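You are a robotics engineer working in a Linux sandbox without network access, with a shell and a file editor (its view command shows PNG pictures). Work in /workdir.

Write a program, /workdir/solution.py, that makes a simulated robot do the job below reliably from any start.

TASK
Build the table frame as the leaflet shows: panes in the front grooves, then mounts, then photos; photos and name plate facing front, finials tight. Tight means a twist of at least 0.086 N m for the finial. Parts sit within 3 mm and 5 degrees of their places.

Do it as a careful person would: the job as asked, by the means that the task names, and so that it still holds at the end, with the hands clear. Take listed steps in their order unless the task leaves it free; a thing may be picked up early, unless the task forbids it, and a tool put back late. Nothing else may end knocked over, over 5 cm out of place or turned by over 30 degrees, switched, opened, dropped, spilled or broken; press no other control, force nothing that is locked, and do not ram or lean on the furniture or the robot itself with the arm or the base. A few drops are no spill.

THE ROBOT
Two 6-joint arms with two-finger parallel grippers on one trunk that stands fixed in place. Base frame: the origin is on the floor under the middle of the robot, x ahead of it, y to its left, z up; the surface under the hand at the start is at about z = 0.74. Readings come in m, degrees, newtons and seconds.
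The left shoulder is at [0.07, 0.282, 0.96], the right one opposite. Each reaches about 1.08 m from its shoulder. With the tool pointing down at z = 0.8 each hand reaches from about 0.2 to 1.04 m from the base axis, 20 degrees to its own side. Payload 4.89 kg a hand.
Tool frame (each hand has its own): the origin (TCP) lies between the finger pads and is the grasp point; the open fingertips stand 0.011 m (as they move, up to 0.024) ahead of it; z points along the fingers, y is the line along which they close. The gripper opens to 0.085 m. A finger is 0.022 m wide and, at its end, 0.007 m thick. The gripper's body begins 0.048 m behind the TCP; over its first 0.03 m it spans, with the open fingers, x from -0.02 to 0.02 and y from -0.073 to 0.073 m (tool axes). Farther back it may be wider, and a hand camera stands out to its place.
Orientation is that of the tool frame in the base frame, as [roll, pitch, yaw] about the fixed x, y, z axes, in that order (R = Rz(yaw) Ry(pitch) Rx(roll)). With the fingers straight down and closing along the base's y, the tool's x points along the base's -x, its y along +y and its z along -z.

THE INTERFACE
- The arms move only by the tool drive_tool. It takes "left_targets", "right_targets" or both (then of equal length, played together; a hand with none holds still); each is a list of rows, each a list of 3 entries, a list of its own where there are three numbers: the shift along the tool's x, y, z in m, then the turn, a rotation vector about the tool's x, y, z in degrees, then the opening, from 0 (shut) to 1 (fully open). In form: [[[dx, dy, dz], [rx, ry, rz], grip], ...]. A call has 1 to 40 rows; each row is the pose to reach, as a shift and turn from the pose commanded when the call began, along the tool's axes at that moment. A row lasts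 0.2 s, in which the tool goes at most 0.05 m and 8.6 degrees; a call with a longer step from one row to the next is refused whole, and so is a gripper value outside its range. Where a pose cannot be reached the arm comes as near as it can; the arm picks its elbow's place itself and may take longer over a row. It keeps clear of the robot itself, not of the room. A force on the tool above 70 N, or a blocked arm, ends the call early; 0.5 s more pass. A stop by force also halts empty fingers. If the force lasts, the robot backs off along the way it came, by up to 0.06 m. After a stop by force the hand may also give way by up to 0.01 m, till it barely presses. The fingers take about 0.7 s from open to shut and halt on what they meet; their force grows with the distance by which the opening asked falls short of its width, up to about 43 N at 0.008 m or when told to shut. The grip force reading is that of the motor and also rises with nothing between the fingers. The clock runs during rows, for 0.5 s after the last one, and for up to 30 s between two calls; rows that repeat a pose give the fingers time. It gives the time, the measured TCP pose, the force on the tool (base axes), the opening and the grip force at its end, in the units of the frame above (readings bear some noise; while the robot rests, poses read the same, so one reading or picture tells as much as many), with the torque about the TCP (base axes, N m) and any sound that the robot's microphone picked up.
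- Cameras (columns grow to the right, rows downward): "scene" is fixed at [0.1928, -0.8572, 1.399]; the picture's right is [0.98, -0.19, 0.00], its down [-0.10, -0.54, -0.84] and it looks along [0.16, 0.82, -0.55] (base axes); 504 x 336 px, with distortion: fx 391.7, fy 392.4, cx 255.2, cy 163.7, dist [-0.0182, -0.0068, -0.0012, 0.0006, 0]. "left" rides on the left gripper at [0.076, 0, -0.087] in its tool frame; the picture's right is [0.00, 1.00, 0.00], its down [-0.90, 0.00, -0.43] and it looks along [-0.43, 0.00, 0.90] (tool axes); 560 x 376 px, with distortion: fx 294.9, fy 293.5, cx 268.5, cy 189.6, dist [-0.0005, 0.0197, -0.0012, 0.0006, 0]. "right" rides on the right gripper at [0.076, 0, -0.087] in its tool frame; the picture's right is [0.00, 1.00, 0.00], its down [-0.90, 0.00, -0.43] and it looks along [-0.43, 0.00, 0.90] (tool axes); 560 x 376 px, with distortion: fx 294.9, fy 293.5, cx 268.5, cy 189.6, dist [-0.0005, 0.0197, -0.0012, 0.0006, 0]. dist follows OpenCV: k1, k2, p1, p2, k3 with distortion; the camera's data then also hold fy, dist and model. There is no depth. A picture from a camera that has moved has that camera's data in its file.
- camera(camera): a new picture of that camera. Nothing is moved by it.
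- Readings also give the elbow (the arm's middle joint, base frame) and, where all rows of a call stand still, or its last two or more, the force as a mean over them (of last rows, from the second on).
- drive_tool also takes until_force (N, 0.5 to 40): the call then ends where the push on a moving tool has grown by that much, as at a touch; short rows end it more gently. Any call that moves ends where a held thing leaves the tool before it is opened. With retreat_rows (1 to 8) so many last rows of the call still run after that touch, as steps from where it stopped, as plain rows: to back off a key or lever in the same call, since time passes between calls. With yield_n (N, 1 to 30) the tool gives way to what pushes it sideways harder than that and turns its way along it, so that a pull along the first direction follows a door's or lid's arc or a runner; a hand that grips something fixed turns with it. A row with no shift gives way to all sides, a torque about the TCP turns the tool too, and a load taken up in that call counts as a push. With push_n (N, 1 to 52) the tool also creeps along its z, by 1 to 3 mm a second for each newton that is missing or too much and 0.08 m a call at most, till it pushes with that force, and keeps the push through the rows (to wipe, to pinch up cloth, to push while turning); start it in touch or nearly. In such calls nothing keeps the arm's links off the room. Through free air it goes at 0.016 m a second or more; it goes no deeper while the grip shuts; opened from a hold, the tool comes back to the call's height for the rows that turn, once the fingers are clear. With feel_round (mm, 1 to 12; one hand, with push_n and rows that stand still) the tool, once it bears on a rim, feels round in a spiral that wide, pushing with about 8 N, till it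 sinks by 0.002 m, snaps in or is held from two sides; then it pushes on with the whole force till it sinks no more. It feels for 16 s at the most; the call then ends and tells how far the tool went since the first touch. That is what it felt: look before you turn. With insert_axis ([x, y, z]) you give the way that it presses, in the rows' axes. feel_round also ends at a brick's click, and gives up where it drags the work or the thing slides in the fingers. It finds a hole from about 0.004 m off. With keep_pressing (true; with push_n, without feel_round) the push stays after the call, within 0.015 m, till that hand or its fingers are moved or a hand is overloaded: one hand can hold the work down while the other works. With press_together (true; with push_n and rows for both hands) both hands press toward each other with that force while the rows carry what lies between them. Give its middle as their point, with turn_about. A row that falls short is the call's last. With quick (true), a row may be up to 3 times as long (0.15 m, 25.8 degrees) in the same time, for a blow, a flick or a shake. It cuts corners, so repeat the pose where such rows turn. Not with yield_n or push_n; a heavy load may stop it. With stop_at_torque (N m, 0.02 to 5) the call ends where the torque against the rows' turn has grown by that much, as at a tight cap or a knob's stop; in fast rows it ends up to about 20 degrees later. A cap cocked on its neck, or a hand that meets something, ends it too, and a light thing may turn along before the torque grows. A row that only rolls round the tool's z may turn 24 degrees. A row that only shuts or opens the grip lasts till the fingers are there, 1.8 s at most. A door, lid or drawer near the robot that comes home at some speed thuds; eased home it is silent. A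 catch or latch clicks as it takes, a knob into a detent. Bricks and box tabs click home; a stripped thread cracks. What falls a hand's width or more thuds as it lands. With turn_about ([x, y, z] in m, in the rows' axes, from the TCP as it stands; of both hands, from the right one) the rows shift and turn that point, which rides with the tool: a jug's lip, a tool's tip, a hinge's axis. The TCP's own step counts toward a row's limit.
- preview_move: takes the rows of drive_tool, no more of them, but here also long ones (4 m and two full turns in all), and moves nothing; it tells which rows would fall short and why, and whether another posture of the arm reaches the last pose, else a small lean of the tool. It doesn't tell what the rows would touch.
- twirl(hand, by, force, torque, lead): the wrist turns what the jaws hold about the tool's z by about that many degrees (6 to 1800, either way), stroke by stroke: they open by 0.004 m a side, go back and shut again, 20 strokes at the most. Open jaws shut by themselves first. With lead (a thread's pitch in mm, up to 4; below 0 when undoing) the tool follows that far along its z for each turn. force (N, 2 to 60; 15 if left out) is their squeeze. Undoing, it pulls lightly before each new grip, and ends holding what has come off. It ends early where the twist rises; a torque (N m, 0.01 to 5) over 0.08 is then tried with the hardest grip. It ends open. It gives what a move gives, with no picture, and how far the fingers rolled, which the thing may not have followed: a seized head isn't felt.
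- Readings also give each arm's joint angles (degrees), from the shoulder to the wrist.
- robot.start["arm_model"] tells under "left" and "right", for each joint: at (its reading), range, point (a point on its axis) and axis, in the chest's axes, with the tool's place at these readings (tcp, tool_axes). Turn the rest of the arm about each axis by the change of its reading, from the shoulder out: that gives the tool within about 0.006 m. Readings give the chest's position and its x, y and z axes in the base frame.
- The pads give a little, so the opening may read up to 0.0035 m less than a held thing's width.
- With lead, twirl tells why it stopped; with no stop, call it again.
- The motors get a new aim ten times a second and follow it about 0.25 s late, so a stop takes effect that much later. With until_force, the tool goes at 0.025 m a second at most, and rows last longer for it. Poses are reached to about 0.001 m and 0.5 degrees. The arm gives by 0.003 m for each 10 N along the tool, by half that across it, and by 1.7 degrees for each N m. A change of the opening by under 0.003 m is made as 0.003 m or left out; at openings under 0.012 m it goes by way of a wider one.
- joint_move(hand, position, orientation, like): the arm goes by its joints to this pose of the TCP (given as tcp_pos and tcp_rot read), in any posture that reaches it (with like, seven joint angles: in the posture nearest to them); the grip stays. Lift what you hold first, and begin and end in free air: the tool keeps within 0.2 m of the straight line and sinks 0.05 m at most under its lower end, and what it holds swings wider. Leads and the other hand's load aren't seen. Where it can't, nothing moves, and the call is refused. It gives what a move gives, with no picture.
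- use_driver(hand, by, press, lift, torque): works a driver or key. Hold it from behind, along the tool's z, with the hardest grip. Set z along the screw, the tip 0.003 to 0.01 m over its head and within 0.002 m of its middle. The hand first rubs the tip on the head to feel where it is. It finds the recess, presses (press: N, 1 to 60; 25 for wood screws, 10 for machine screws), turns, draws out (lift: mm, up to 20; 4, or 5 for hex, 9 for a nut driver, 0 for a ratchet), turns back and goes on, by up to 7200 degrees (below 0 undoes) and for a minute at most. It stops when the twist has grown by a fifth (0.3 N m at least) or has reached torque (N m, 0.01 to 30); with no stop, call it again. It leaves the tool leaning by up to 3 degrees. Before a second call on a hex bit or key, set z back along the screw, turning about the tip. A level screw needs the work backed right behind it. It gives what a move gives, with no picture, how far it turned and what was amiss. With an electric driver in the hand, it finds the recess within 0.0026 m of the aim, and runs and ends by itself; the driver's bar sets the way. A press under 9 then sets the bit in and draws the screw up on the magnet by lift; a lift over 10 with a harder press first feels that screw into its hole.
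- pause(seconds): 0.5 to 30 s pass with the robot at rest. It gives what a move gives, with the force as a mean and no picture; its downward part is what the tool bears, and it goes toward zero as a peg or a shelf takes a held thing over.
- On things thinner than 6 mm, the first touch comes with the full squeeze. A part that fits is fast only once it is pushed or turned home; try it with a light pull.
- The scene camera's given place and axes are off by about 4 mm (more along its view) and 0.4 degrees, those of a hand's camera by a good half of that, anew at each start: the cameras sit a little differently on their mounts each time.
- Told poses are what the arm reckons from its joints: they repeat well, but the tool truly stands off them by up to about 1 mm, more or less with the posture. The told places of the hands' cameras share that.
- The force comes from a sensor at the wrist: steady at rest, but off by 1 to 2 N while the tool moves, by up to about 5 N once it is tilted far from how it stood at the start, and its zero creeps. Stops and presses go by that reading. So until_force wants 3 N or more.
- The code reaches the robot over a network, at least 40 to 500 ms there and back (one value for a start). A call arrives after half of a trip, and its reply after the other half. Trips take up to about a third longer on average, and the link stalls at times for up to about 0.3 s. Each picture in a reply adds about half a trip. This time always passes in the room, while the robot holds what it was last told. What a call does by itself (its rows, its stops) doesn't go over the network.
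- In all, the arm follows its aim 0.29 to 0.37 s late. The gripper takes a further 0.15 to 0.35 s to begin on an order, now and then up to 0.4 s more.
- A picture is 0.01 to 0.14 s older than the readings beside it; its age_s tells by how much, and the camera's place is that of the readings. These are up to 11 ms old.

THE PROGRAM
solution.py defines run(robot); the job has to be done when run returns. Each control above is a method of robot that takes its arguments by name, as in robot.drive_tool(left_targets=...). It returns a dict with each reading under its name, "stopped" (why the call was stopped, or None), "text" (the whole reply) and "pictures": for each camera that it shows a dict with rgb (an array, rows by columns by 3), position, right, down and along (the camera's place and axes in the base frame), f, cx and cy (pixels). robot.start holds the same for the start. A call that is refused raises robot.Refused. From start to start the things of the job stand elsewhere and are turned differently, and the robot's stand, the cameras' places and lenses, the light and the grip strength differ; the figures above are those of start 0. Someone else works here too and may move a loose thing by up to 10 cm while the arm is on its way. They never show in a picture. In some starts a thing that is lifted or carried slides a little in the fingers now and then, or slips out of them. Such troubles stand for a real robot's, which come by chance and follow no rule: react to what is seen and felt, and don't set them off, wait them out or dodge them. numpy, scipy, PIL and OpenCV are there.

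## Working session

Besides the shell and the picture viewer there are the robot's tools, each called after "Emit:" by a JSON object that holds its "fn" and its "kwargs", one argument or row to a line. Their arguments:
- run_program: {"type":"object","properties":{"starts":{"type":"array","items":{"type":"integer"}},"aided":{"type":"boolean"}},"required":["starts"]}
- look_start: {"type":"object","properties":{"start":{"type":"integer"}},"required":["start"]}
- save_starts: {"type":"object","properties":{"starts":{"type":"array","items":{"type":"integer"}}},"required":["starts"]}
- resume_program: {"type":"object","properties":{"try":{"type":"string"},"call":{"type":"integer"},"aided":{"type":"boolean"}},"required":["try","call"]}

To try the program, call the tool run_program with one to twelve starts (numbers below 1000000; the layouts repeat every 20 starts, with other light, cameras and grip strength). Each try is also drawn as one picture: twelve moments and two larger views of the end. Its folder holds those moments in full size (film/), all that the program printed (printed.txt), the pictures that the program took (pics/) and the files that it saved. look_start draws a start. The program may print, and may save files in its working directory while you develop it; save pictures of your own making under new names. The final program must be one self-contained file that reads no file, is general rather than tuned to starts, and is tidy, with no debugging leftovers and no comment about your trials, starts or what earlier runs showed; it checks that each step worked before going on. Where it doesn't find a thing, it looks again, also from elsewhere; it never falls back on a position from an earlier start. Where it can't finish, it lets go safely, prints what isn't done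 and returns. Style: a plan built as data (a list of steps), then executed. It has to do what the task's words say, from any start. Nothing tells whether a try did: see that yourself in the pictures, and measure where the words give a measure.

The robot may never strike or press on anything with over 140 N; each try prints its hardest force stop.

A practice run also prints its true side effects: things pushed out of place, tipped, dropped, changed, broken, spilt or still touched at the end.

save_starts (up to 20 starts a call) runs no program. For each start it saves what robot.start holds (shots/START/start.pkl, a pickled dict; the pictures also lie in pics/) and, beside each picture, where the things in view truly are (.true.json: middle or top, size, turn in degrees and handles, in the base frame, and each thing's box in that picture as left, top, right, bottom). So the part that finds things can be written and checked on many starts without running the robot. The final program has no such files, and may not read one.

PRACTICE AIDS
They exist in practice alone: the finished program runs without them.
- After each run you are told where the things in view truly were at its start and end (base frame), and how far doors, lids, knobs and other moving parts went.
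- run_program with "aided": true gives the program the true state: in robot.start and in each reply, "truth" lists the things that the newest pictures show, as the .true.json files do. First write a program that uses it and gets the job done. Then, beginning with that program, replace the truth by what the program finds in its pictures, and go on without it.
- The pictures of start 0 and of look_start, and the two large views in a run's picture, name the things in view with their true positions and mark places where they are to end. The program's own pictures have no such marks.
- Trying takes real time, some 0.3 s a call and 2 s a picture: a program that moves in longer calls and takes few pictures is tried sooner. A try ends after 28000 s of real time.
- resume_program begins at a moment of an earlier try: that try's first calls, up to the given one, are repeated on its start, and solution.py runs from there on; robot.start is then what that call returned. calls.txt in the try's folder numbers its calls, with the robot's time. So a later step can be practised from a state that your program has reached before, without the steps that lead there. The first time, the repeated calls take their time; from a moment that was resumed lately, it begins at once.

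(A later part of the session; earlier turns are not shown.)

Emit:
{"fn": "run_program", "kwargs": {
  "starts": [264,265,266,267,268,269,270,271],
  "aided": false
}}

```text
start 264: the program ran to its end; ended at 2039 s after 743 calls; force stops 0; side effects: none; picture: runs/048_start264/film.png
truly, at the start (base frame, m): end post middle [0.317, 0.2, 0.835], turned -90.0 degrees; double grooved post middle [0.417, 0.2, 0.835], turned -90.0 degrees; double grooved post middle [0.417, -0.3, 0.835], turned -90.0 degrees; end post middle [0.317, -0.3, 0.835], turned -90.0 degrees; small pane middle [0.302, 0.315, 0.815], turned -90.0 degrees; small window mount middle [0.562, 0.315, 0.815], turned -90.0 degrees; hill photo middle [0.417, -0.422, 0.815], turned -90.0 degrees; small pane middle [0.387, 0.315, 0.815], turned -90.0 degrees; small window mount middle [0.562, 0.195, 0.815], turned -90.0 degrees; boat photo middle [0.532, -0.408, 0.815], turned -90.0 degrees; small pane middle [0.472, 0.315, 0.815], turned -90.0 degrees; small window mount middle [0.562, -0.29, 0.815], turned -90.0 degrees; sunset photo middle [0.302, -0.408, 0.815], turned -90.0 degrees; top rail middle [0.385, -0.013, 0.758], turned 94.0 degrees; name plate middle [0.299, -0.05, 0.767], turned -90.0 degrees; finial middle [0.304, 0.153, 0.762], turned 112.0 degrees
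truly, at the end (base frame, m): end post middle [0.462, 0.102, 0.845], turned -92.0 degrees; double grooved post middle [0.462, 0.0, 0.845], turned -92.0 degrees; double grooved post middle [0.462, -0.101, 0.845], turned -92.0 degrees; end post middle [0.462, -0.202, 0.845], turned 88.0 degrees; small pane middle [0.455, -0.152, 0.845], turned -90.0 degrees; small window mount middle [0.462, -0.151, 0.845], turned -90.0 degrees; hill photo middle [0.469, 0.05, 0.845], turned -90.0 degrees; small pane middle [0.455, -0.051, 0.845], turned -89.0 degrees; small window mount middle [0.462, 0.051, 0.845], turned -90.0 degrees; boat photo middle [0.469, -0.051, 0.845], turned -90.0 degrees; small pane middle [0.456, 0.052, 0.845], turned -90.0 degrees; small window mount middle [0.462, -0.051, 0.845], turned -89.0 degrees; sunset photo middle [0.469, -0.152, 0.845], turned -90.0 degrees; top rail middle [0.462, -0.049, 0.916], turned 90.0 degrees; name plate middle [0.434, -0.051, 0.788], turned -90.0 degrees; finial middle [0.462, 0.101, 0.935], turned 96.0 degrees
mount 2: the mount slipped out of the fingers
mount 2: the mount slipped out of the fingers
mount 2: the mount slipped out of the fingers
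mount 3: the mount slipped out of the fingers
pane 1: the pane slipped out of the fingers
The frame is built.

start 265: the program ran to its end; ended at 1722 s after 620 calls; force stops 0; side effects: none; picture: runs/048_start265/film.png
truly, at the start (base frame, m): end post middle [0.317, 0.2, 0.835], turned -90.0 degrees; double grooved post middle [0.417, 0.2, 0.835], turned -90.0 degrees; double grooved post middle [0.417, -0.3, 0.835], turned -90.0 degrees; end post middle [0.317, -0.3, 0.835], turned -90.0 degrees; small pane middle [0.302, 0.315, 0.815], turned -90.0 degrees; small window mount middle [0.562, 0.315, 0.815], turned -90.0 degrees; hill photo middle [0.417, -0.422, 0.815], turned -90.0 degrees; small pane middle [0.387, 0.315, 0.815], turned -90.0 degrees; small window mount middle [0.562, 0.195, 0.815], turned -90.0 degrees; boat photo middle [0.532, -0.408, 0.815], turned -90.0 degrees; small pane middle [0.472, 0.315, 0.815], turned -90.0 degrees; small window mount middle [0.562, -0.29, 0.815], turned -90.0 degrees; sunset photo middle [0.302, -0.408, 0.815], turned -90.0 degrees; top rail middle [0.363, -0.022, 0.758], turned -92.0 degrees; name plate middle [0.299, -0.05, 0.767], turned -90.0 degrees; finial middle [0.314, 0.117, 0.762], turned 114.0 degrees
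truly, at the end (base frame, m): end post middle [0.462, 0.102, 0.845], turned -92.0 degrees; double grooved post middle [0.462, 0.001, 0.845], turned -91.0 degrees; double grooved post middle [0.463, -0.101, 0.845], turned -90.0 degrees; end post middle [0.462, -0.202, 0.845], turned 88.0 degrees; small pane middle [0.456, -0.152, 0.845], turned -90.0 degrees; small window mount middle [0.462, -0.152, 0.845], turned -90.0 degrees; hill photo middle [0.469, 0.051, 0.845], turned -90.0 degrees; small pane middle [0.456, -0.049, 0.845], turned -90.0 degrees; small window mount middle [0.463, 0.052, 0.845], turned -90.0 degrees; boat photo middle [0.469, -0.05, 0.845], turned -89.0 degrees; small pane middle [0.456, 0.052, 0.845], turned -90.0 degrees; small window mount middle [0.462, -0.049, 0.845], turned -90.0 degrees; sunset photo middle [0.469, -0.152, 0.845], turned -90.0 degrees; top rail middle [0.462, -0.051, 0.916], turned -90.0 degrees; name plate middle [0.435, -0.05, 0.788], turned -90.0 degrees; finial middle [0.462, 0.102, 0.935], turned 96.0 degrees
The frame is built.

start 266: the program ran to its end; ended at 1836 s after 631 calls; force stops 0; side effects: none; picture: runs/048_start266/film.png
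truly, at the start (base frame, m): end post middle [0.317, 0.2, 0.835], turned -90.0 degrees; double grooved post middle [0.417, 0.2, 0.835], turned -90.0 degrees; double grooved post middle [0.417, -0.3, 0.835], turned -90.0 degrees; end post middle [0.317, -0.3, 0.835], turned -90.0 degrees; small pane middle [0.302, 0.315, 0.815], turned -90.0 degrees; small window mount middle [0.562, 0.315, 0.815], turned -90.0 degrees; hill photo middle [0.417, -0.422, 0.815], turned -90.0 degrees; small pane middle [0.387, 0.315, 0.815], turned -90.0 degrees; small window mount middle [0.562, 0.195, 0.815], turned -90.0 degrees; boat photo middle [0.532, -0.408, 0.815], turned -90.0 degrees; small pane middle [0.472, 0.315, 0.815], turned -90.0 degrees; small window mount middle [0.562, -0.29, 0.815], turned -90.0 degrees; sunset photo middle [0.302, -0.408, 0.815], turned -90.0 degrees; top rail middle [0.359, -0.05, 0.758], turned -90.0 degrees; name plate middle [0.299, -0.05, 0.767], turned -90.0 degrees; finial middle [0.299, 0.09, 0.765], turned -90.0 degrees
truly, at the end (base frame, m): end post middle [0.462, 0.102, 0.845], turned -92.0 degrees; double grooved post middle [0.462, 0.001, 0.845], turned -92.0 degrees; double grooved post middle [0.462, -0.101, 0.845], turned -90.0 degrees; end post middle [0.462, -0.202, 0.845], turned 89.0 degrees; small pane middle [0.456, -0.152, 0.846], turned -89.0 degrees; small window mount middle [0.463, -0.152, 0.846], turned -89.0 degrees; hill photo middle [0.469, 0.051, 0.845], turned -90.0 degrees; small pane middle [0.455, -0.051, 0.845], turned -90.0 degrees; small window mount middle [0.462, 0.052, 0.845], turned -90.0 degrees; boat photo middle [0.469, -0.05, 0.845], turned -90.0 degrees; small pane middle [0.456, 0.052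, 0.845], turned -90.0 degrees; small window mount middle [0.462, -0.051, 0.845], turned -90.0 degrees; sunset photo middle [0.469, -0.152, 0.846], turned -89.0 degrees; top rail middle [0.463, -0.051, 0.916], turned -90.0 degrees; name plate middle [0.434, -0.05, 0.788], turned -90.0 degrees; finial middle [0.462, 0.102, 0.935], turned -78.0 degrees
boat photo 2: the boat photo slipped out of the fingers
rail 1: the rail slipped out of the fingers
The frame is built.

start 267: the program ran to its end; ended at 1852 s after 642 calls; force stops 0; side effects: none; picture: runs/048_start267/film.png
truly, at the start (base frame, m): end post middle [0.317, 0.2, 0.835], turned -90.0 degrees; double grooved post middle [0.417, 0.2, 0.835], turned -90.0 degrees; double grooved post middle [0.417, -0.3, 0.835], turned -90.0 degrees; end post middle [0.317, -0.3, 0.835], turned -90.0 degrees; small pane middle [0.302, 0.315, 0.815], turned -90.0 degrees; small window mount middle [0.562, 0.315, 0.815], turned -90.0 degrees; hill photo middle [0.417, -0.422, 0.815], turned -90.0 degrees; small pane middle [0.387, 0.315, 0.815], turned -90.0 degrees; small window mount middle [0.562, 0.195, 0.815], turned -90.0 degrees; boat photo middle [0.532, -0.408, 0.815], turned -90.0 degrees; small pane middle [0.472, 0.315, 0.815], turned -90.0 degrees; small window mount middle [0.562, -0.29, 0.815], turned -90.0 degrees; sunset photo middle [0.302, -0.408, 0.815], turned -90.0 degrees; top rail middle [0.367, -0.09, 0.758], turned 93.0 degrees; name plate middle [0.299, -0.05, 0.767], turned -90.0 degrees; finial middle [0.304, 0.139, 0.762], turned -144.0 degrees
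truly, at the end (base frame, m): end post middle [0.463, 0.102, 0.845], turned -92.0 degrees; double grooved post middle [0.462, 0.001, 0.845], turned -92.0 degrees; double grooved post middle [0.462, -0.101, 0.845], turned -90.0 degrees; end post middle [0.462, -0.202, 0.845], turned 87.0 degrees; small pane middle [0.455, -0.152, 0.845], turned -90.0 degrees; small window mount middle [0.462, -0.152, 0.845], turned -90.0 degrees; hill photo middle [0.469, 0.051, 0.845], turned -90.0 degrees; small pane middle [0.455, -0.051, 0.845], turned -89.0 degrees; small window mount middle [0.463, 0.052, 0.845], turned -90.0 degrees; boat photo middle [0.469, -0.051, 0.845], turned -89.0 degrees; small pane middle [0.456, 0.052, 0.845], turned -90.0 degrees; small window mount middle [0.462, -0.051, 0.845], turned -89.0 degrees; sunset photo middle [0.469, -0.152, 0.845], turned -90.0 degrees; top rail middle [0.462, -0.051, 0.916], turned 90.0 degrees; name plate middle [0.434, -0.049, 0.788], turned -90.0 degrees; finial middle [0.463, 0.102, 0.935], turned 132.0 degrees
end post 4: the end post slipped out of the fingers
pane 2: the pane slipped out of the fingers
The frame is built.

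start 268: the program ran to its end; ended at 1868 s after 618 calls; force stops 0; side effects: none; picture: runs/048_start268/film.png
truly, at the start (base frame, m): end post middle [0.317, 0.2, 0.835], turned -90.0 degrees; double grooved post middle [0.417, 0.2, 0.835], turned -90.0 degrees; double grooved post middle [0.417, -0.3, 0.835], turned -90.0 degrees; end post middle [0.317, -0.3, 0.835], turned -90.0 degrees; small pane middle [0.302, 0.315, 0.815], turned -90.0 degrees; small window mount middle [0.562, 0.315, 0.815], turned -90.0 degrees; hill photo middle [0.417, -0.422, 0.815], turned -90.0 degrees; small pane middle [0.387, 0.315, 0.815], turned -90.0 degrees; small window mount middle [0.562, 0.195, 0.815], turned -90.0 degrees; boat photo middle [0.532, -0.408, 0.815], turned -90.0 degrees; small pane middle [0.472, 0.315, 0.815], turned -90.0 degrees; small window mount middle [0.562, -0.29, 0.815], turned -90.0 degrees; sunset photo middle [0.302, -0.408, 0.815], turned -90.0 degrees; top rail middle [0.342, 0.001, 0.758], turned -92.0 degrees; name plate middle [0.299, -0.05, 0.767], turned -90.0 degrees; finial middle [0.299, 0.09, 0.765], turned -90.0 degrees
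truly, at the end (base frame, m): end post middle [0.462, 0.102, 0.845], turned -92.0 degrees; double grooved post middle [0.462, 0.001, 0.845], turned -91.0 degrees; double grooved post middle [0.462, -0.101, 0.845], turned -90.0 degrees; end post middle [0.462, -0.202, 0.845], turned 88.0 degrees; small pane middle [0.455, -0.152, 0.846], turned -90.0 degrees; small window mount middle [0.462, -0.152, 0.846], turned -90.0 degrees; hill photo middle [0.468, 0.051, 0.845], turned -90.0 degrees; small pane middle [0.455, -0.05, 0.845], turned -90.0 degrees; small window mount middle [0.462, 0.052, 0.845], turned -90.0 degrees; boat photo middle [0.468, -0.05, 0.845], turned -90.0 degrees; small pane middle [0.455, 0.052, 0.845], turned -90.0 degrees; small window mount middle [0.462, -0.049, 0.845], turned -90.0 degrees; sunset photo middle [0.468, -0.152, 0.845], turned -90.0 degrees; top rail middle [0.462, -0.05, 0.916], turned -90.0 degrees; name plate middle [0.434, -0.049, 0.788], turned -90.0 degrees; finial middle [0.462, 0.102, 0.935], turned -61.0 degrees
The frame is built.

start 269: the program ran to its end; ended at 1897 s after 645 calls; force stops 0; side effects: none; picture: runs/048_start269/film.png
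truly, at the start (base frame, m): end post middle [0.317, 0.2, 0.835], turned -90.0 degrees; double grooved post middle [0.417, 0.2, 0.835], turned -90.0 degrees; double grooved post middle [0.417, -0.3, 0.835], turned -90.0 degrees; end post middle [0.317, -0.3, 0.835], turned -90.0 degrees; small pane middle [0.302, 0.315, 0.815], turned -90.0 degrees; small window mount middle [0.562, 0.315, 0.815], turned -90.0 degrees; hill photo middle [0.417, -0.422, 0.815], turned -90.0 degrees; small pane middle [0.387, 0.315, 0.815], turned -90.0 degrees; small window mount middle [0.562, 0.195, 0.815], turned -90.0 degrees; boat photo middle [0.532, -0.408, 0.815], turned -90.0 degrees; small pane middle [0.472, 0.315, 0.815], turned -90.0 degrees; small window mount middle [0.562, -0.29, 0.815], turned -90.0 degrees; sunset photo middle [0.302, -0.408, 0.815], turned -90.0 degrees; top rail middle [0.359, -0.05, 0.758], turned -90.0 degrees; name plate middle [0.299, -0.05, 0.767], turned -90.0 degrees; finial middle [0.286, 0.136, 0.762], turned -13.0 degrees
truly, at the end (base frame, m): end post middle [0.462, 0.102, 0.845], turned -92.0 degrees; double grooved post middle [0.462, 0.001, 0.845], turned -92.0 degrees; double grooved post middle [0.462, -0.101, 0.845], turned -91.0 degrees; end post middle [0.462, -0.202, 0.845], turned 88.0 degrees; small pane middle [0.455, -0.152, 0.845], turned -90.0 degrees; small window mount middle [0.462, -0.152, 0.845], turned -90.0 degrees; hill photo middle [0.469, 0.051, 0.845], turned -90.0 degrees; small pane middle [0.456, -0.05, 0.845], turned -90.0 degrees; small window mount middle [0.462, 0.052, 0.845], turned -90.0 degrees; boat photo middle [0.469, -0.051, 0.845], turned -90.0 degrees; small pane middle [0.456, 0.052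, 0.845], turned -90.0 degrees; small window mount middle [0.462, -0.051, 0.845], turned -89.0 degrees; sunset photo middle [0.469, -0.152, 0.845], turned -90.0 degrees; top rail middle [0.463, -0.05, 0.916], turned -90.0 degrees; name plate middle [0.435, -0.05, 0.788], turned -90.0 degrees; finial middle [0.462, 0.102, 0.935], turned 100.0 degrees
The frame is built.

start 270: the program ran to its end; ended at 1976 s after 627 calls; force stops 0; side effects: none; picture: runs/048_start270/film.png
truly, at the start (base frame, m): end post middle [0.317, 0.2, 0.835], turned -90.0 degrees; double grooved post middle [0.417, 0.2, 0.835], turned -90.0 degrees; double grooved post middle [0.417, -0.3, 0.835], turned -90.0 degrees; end post middle [0.317, -0.3, 0.835], turned -90.0 degrees; small pane middle [0.302, 0.315, 0.815], turned -90.0 degrees; small window mount middle [0.562, 0.315, 0.815], turned -90.0 degrees; hill photo middle [0.417, -0.422, 0.815], turned -90.0 degrees; small pane middle [0.387, 0.315, 0.815], turned -90.0 degrees; small window mount middle [0.562, 0.195, 0.815], turned -90.0 degrees; boat photo middle [0.532, -0.408, 0.815], turned -90.0 degrees; small pane middle [0.472, 0.315, 0.815], turned -90.0 degrees; small window mount middle [0.562, -0.29, 0.815], turned -90.0 degrees; sunset photo middle [0.302, -0.408, 0.815], turned -90.0 degrees; top rail middle [0.359, -0.05, 0.758], turned -90.0 degrees; name plate middle [0.299, -0.05, 0.767], turned -90.0 degrees; finial middle [0.311, 0.14, 0.762], turned 92.0 degrees
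truly, at the end (base frame, m): end post middle [0.462, 0.101, 0.845], turned -93.0 degrees; double grooved post middle [0.462, 0.0, 0.845], turned -92.0 degrees; double grooved post middle [0.462, -0.101, 0.845], turned -92.0 degrees; end post middle [0.462, -0.202, 0.845], turned 87.0 degrees; small pane middle [0.455, -0.151, 0.845], turned -90.0 degrees; small window mount middle [0.462, -0.151, 0.845], turned -90.0 degrees; hill photo middle [0.469, 0.05, 0.845], turned -90.0 degrees; small pane middle [0.455, -0.051, 0.845], turned -90.0 degrees; small window mount middle [0.462, 0.05, 0.845], turned -90.0 degrees; boat photo middle [0.469, -0.051, 0.845], turned -90.0 degrees; small pane middle [0.456, 0.051, 0.845], turned -89.0 degrees; small window mount middle [0.462, -0.051, 0.845], turned -90.0 degrees; sunset photo middle [0.468, -0.152, 0.845], turned -90.0 degrees; top rail middle [0.461, -0.049, 0.916], turned 90.0 degrees; name plate middle [0.434, -0.05, 0.788], turned -90.0 degrees; finial middle [0.462, 0.101, 0.935], turned 127.0 degrees
rail 1: the rail slipped out of the fingers
The frame is built.

start 271: the program ran to its end; ended at 1817 s after 624 calls; force stops 0; side effects: none; picture: runs/048_start271/film.png
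truly, at the start (base frame, m): end post middle [0.317, 0.25, 0.835], turned -90.0 degrees; double grooved post middle [0.417, 0.25, 0.835], turned -90.0 degrees; double grooved post middle [0.417, -0.25, 0.835], turned -90.0 degrees; end post middle [0.317, -0.25, 0.835], turned -90.0 degrees; small window mount middle [0.562, 0.365, 0.815], turned -90.0 degrees; hill photo middle [0.417, -0.372, 0.815], turned -90.0 degrees; small window mount middle [0.562, 0.245, 0.815], turned -90.0 degrees; boat photo middle [0.532, -0.358, 0.815], turned -90.0 degrees; small pane middle [0.472, 0.365, 0.815], turned -90.0 degrees; small window mount middle [0.562, -0.24, 0.815], turned -90.0 degrees; sunset photo middle [0.302, -0.358, 0.815], turned -90.0 degrees; top rail middle [0.378, -0.042, 0.758], turned -87.0 degrees; name plate middle [0.299, 0.0, 0.767], turned -90.0 degrees; finial middle [0.288, 0.207, 0.762], turned -151.0 degrees; finial middle [0.299, 0.08, 0.765], turned -90.0 degrees; finial middle [0.299, -0.08, 0.765], turned -90.0 degrees
truly, at the end (base frame, m): end post middle [0.462, 0.152, 0.845], turned -92.0 degrees; double grooved post middle [0.462, 0.051, 0.845], turned -91.0 degrees; double grooved post middle [0.462, -0.051, 0.845], turned -92.0 degrees; end post middle [0.462, -0.152, 0.845], turned 89.0 degrees; small pane middle [0.456, -0.102, 0.845], turned -89.0 degrees; small window mount middle [0.462, -0.101, 0.845], turned -89.0 degrees; hill photo middle [0.469, 0.101, 0.845], turned -90.0 degrees; small pane middle [0.455, 0.0, 0.845], turned -90.0 degrees; small window mount middle [0.462, 0.102, 0.845], turned -90.0 degrees; boat photo middle [0.469, 0.0, 0.845], turned -90.0 degrees; small pane middle [0.455, 0.102, 0.845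], turned -90.0 degrees; small window mount middle [0.462, 0.0, 0.845], turned -90.0 degrees; sunset photo middle [0.469, -0.101, 0.845], turned -89.0 degrees; top rail middle [0.463, -0.001, 0.916], turned -90.0 degrees; name plate middle [0.435, 0.0, 0.788], turned -90.0 degrees; finial middle [0.462, 0.051, 0.935], turned -61.0 degrees
The frame is built.
```

```bash
cd /workdir && cmp solution.py dev/final_v11.py && cmp solution.py runs/048_start264/solution.py && echo same; for s in 264 265 266 267 268 269 270 271; do d=runs/048_start$s; echo "== $s twirls: $(grep -c twirl $d/calls.txt)"; cat $d/printed.txt; ls $d/pics/*.png | tail -4 | xargs -n1 basename | tr '\n' ' '; echo; done; ls runs/048_start264/film
python3 - <<'P'
import glob, cv2, numpy as np
rows=[]
for s in range(264,272):
    f=sorted(glob.glob(f'/workdir/runs/048_start{s}/pics/*.png'))[-2:]
    ims=[cv2.imread(x) for x in f]
    im=np.hstack(ims)
    cv2.putText(im,str(s),(5,25),0,0.9,(0,255,255),2)
    rows.append(im)
cv2.imwrite('/workdir/v/a0.png',np.vstack(rows[:4]))
cv2.imwrite('/workdir/v/a1.png',np.vstack(rows[4:]))
P
```

```text
same
== 264 twirls: 12
mount 2: the mount slipped out of the fingers
mount 2: the mount slipped out of the fingers
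mount 2: the mount slipped out of the fingers
mount 3: the mount slipped out of the fingers
pane 1: the pane slipped out of the fingers
The frame is built.
790_left.png 792_right.png 801_left.png 803_right.png 
== 265 twirls: 12
The frame is built.
663_right.png 665_left.png 675_right.png 677_left.png 
== 266 twirls: 12
boat photo 2: the boat photo slipped out of the fingers
rail 1: the rail slipped out of the fingers
The frame is built.
675_right.png 677_left.png 686_right.png 688_left.png 
== 267 twirls: 12
end post 4: the end post slipped out of the fingers
pane 2: the pane slipped out of the fingers
The frame is built.
685_right.png 687_left.png 697_right.png 699_left.png 
== 268 twirls: 12
The frame is built.
661_right.png 663_left.png 673_right.png 675_left.png 
== 269 twirls: 12
The frame is built.
685_left.png 687_right.png 701_left.png 703_right.png 
== 270 twirls: 12
rail 1: the rail slipped out of the fingers
The frame is built.
671_left.png 673_right.png 682_left.png 684_right.png 
== 271 twirls: 12
The frame is built.
669_left.png 671_right.png 680_left.png 682_right.png 
00_0s.png
01_48s.png
02_107s.png
03_184s.png
04_293s.png
05_457s.png
06_627s.png
07_871s.png
08_1077s.png
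09_1366s.png
10_1673s.png
11_2039s.png
```

View /workdir/runs/048_start264/film.png

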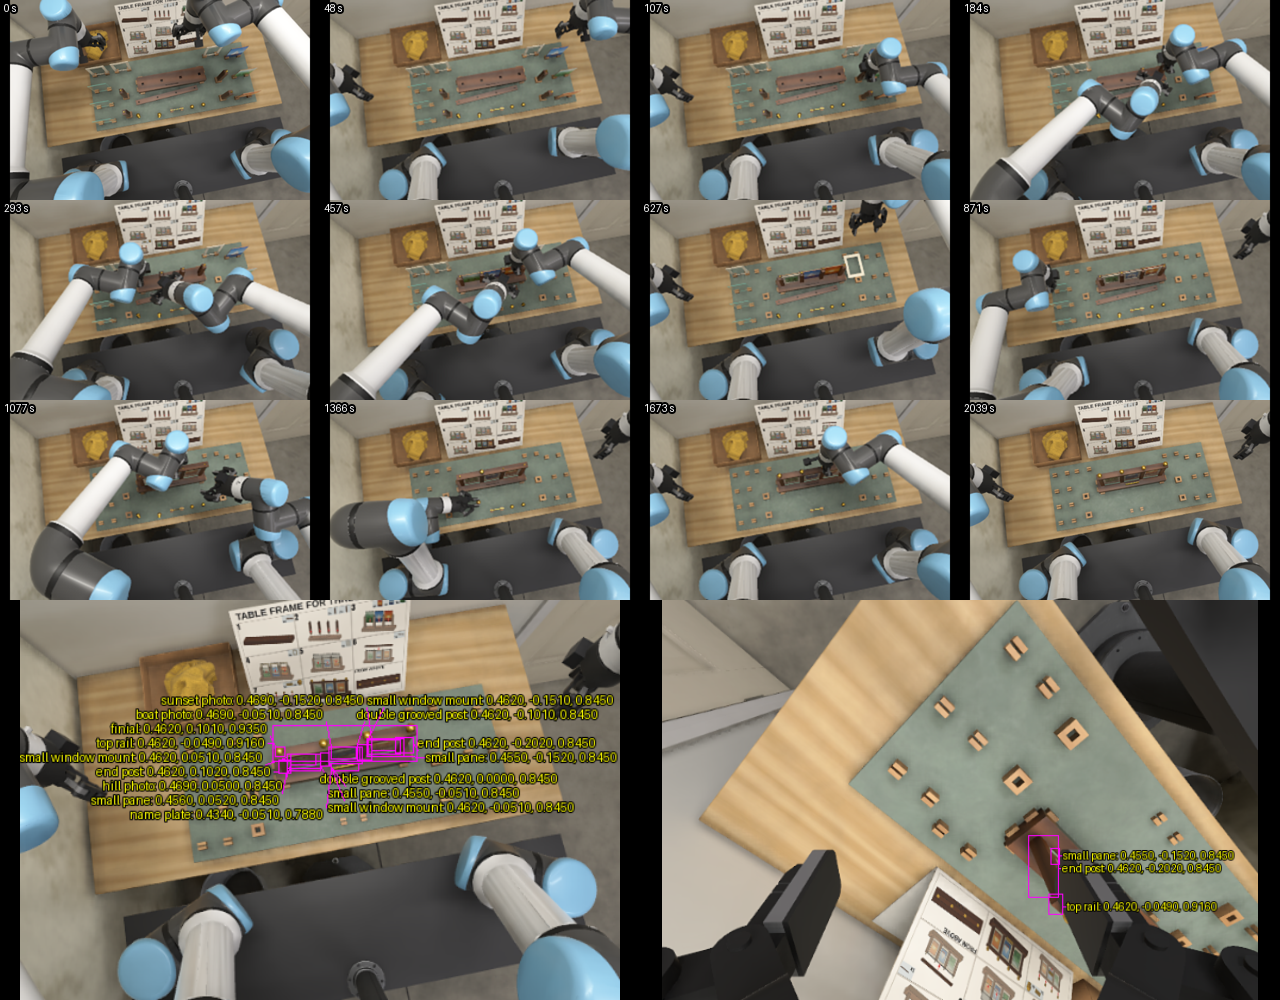

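View /workdir/v/a0.png

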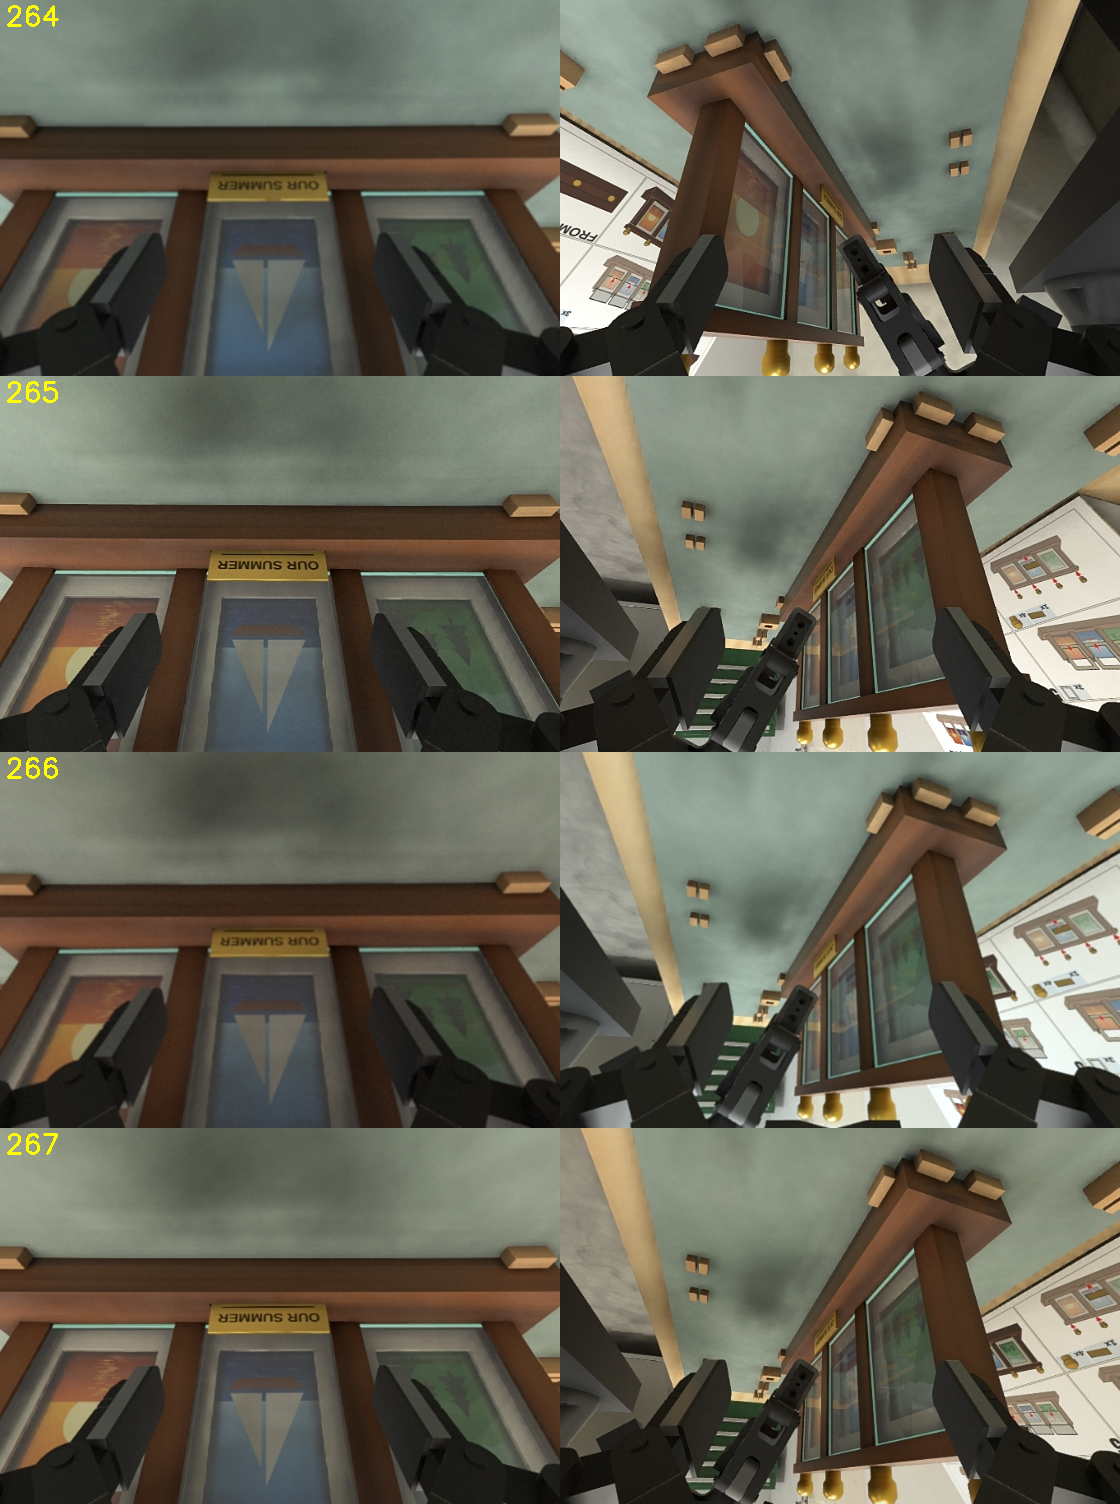

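View /workdir/v/a1.png

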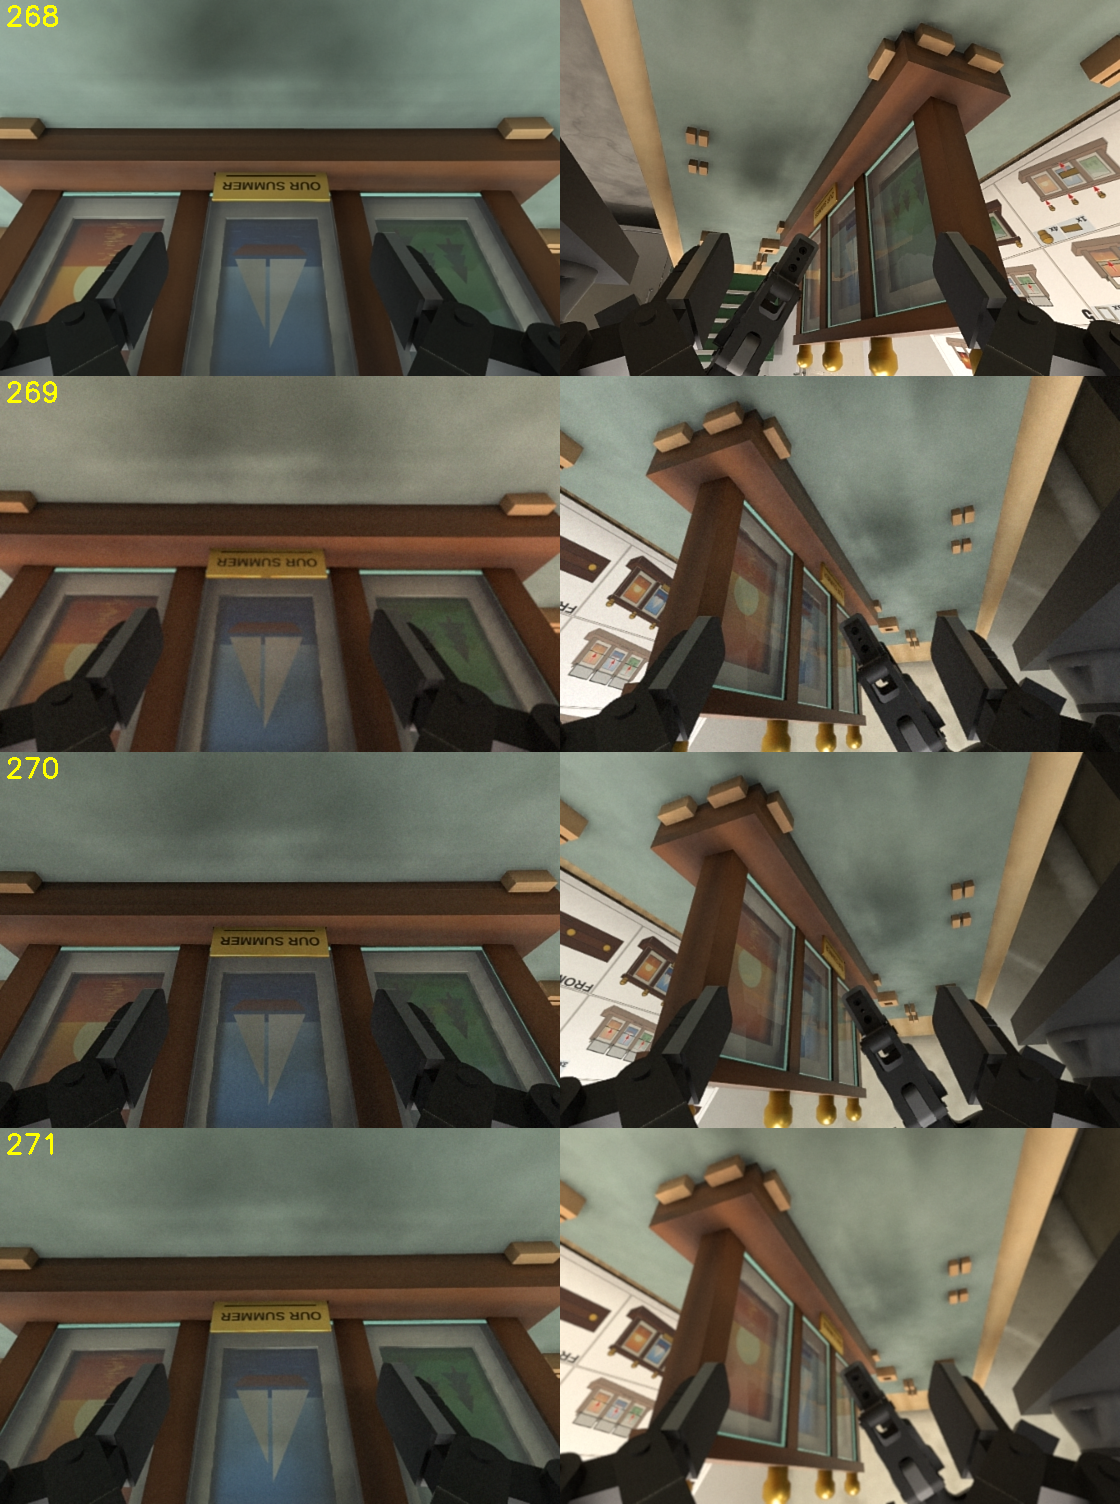

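```bash
cd /workdir && python3 - <<'P'
import glob, cv2, numpy as np
t=[]
for s in range(264,272):
    im=cv2.imread(sorted(glob.glob(f'/workdir/runs/048_start{s}/film/*.png'))[-1])
    h,w=im.shape[:2]
    c=cv2.resize(im[int(.15*h):int(.68*h),int(.17*w):int(.86*w)],(700,360),interpolation=cv2.INTER_CUBIC)
    cv2.putText(c,str(s),(5,25),0,0.9,(0,255,255),2); t.append(c)
cv2.imwrite('/workdir/v/b.png',np.vstack([np.hstack(t[i:i+2]) for i in range(0,8,2)]))
P
for s in 264 265 266 267 268 269 270 271; do echo -n "$s pictures after last twirl: "; awk '/twirl/{n=0} /camera/{n++} END{print n}' runs/048_start$s/calls.txt; done
```

```text
264 pictures after last twirl: 8
265 pictures after last twirl: 18
266 pictures after last twirl: 8
267 pictures after last twirl: 8
268 pictures after last twirl: 8
269 pictures after last twirl: 10
270 pictures after last twirl: 8
271 pictures after last twirl: 14
```

View /workdir/v/b.png

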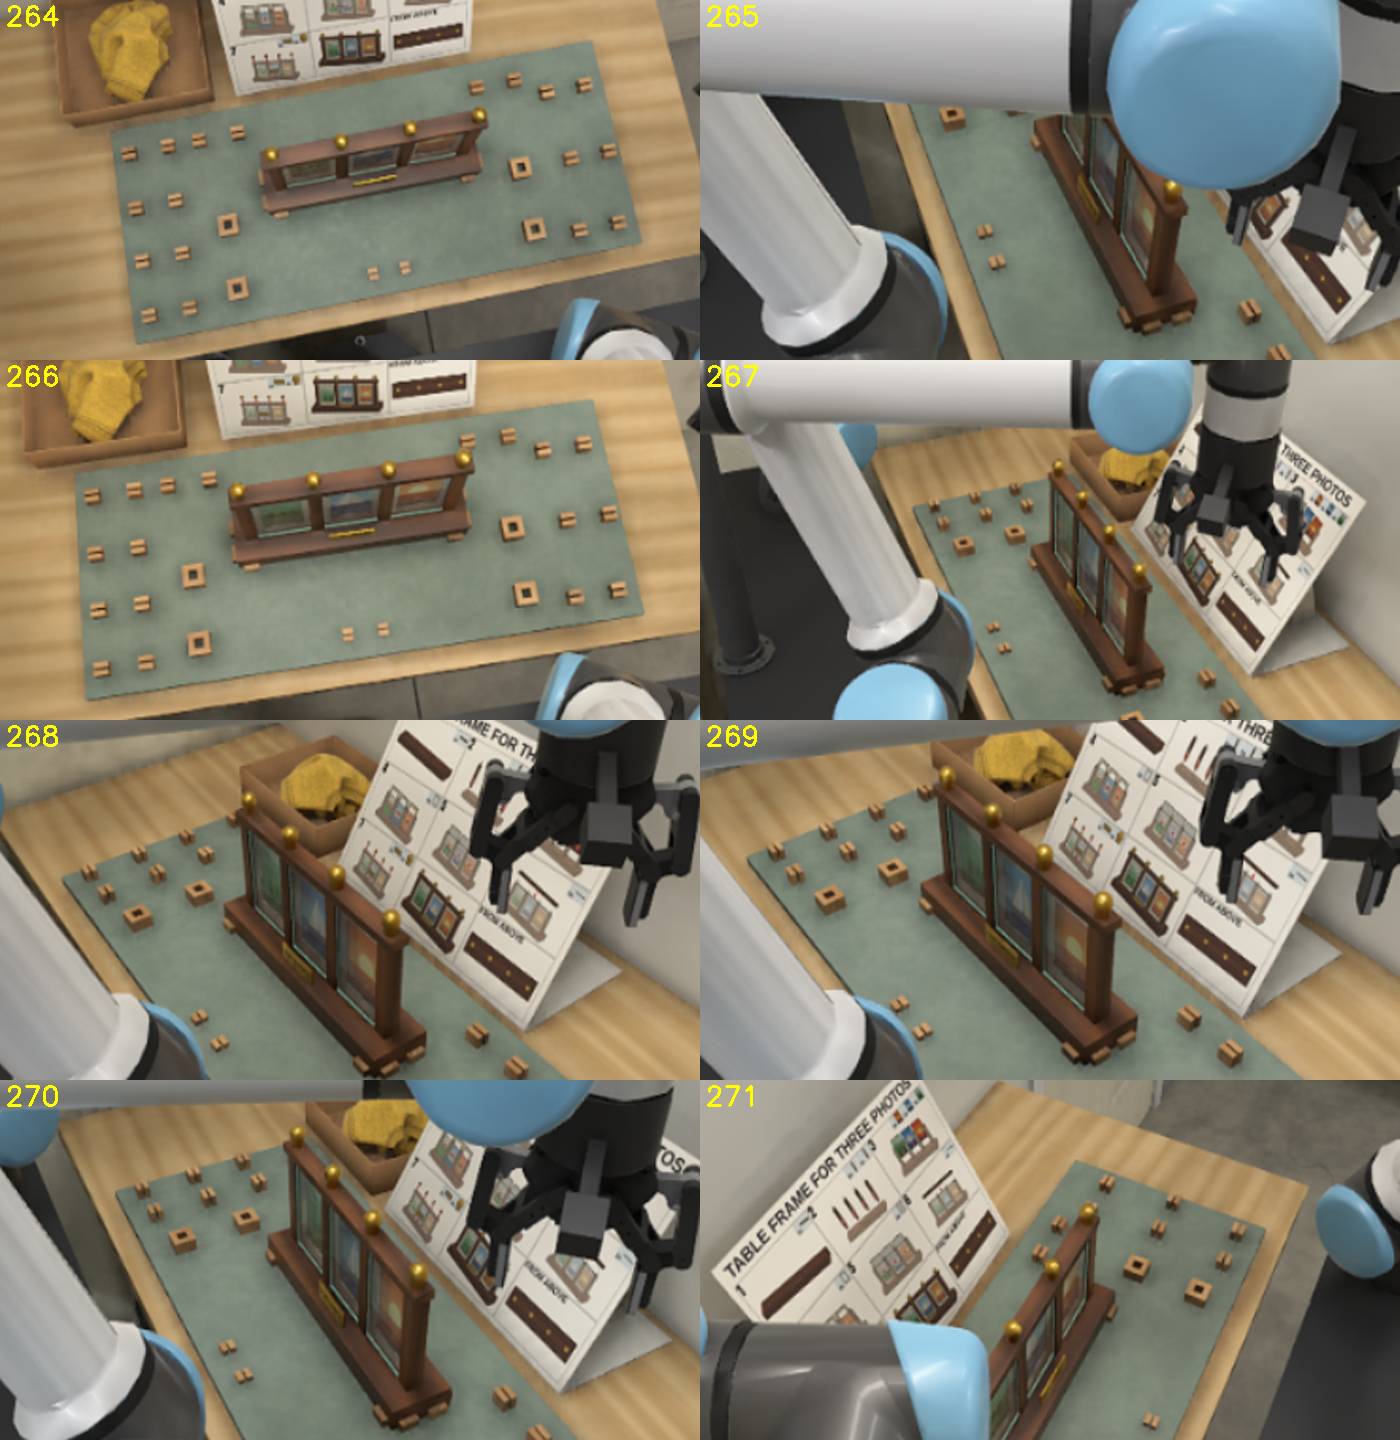

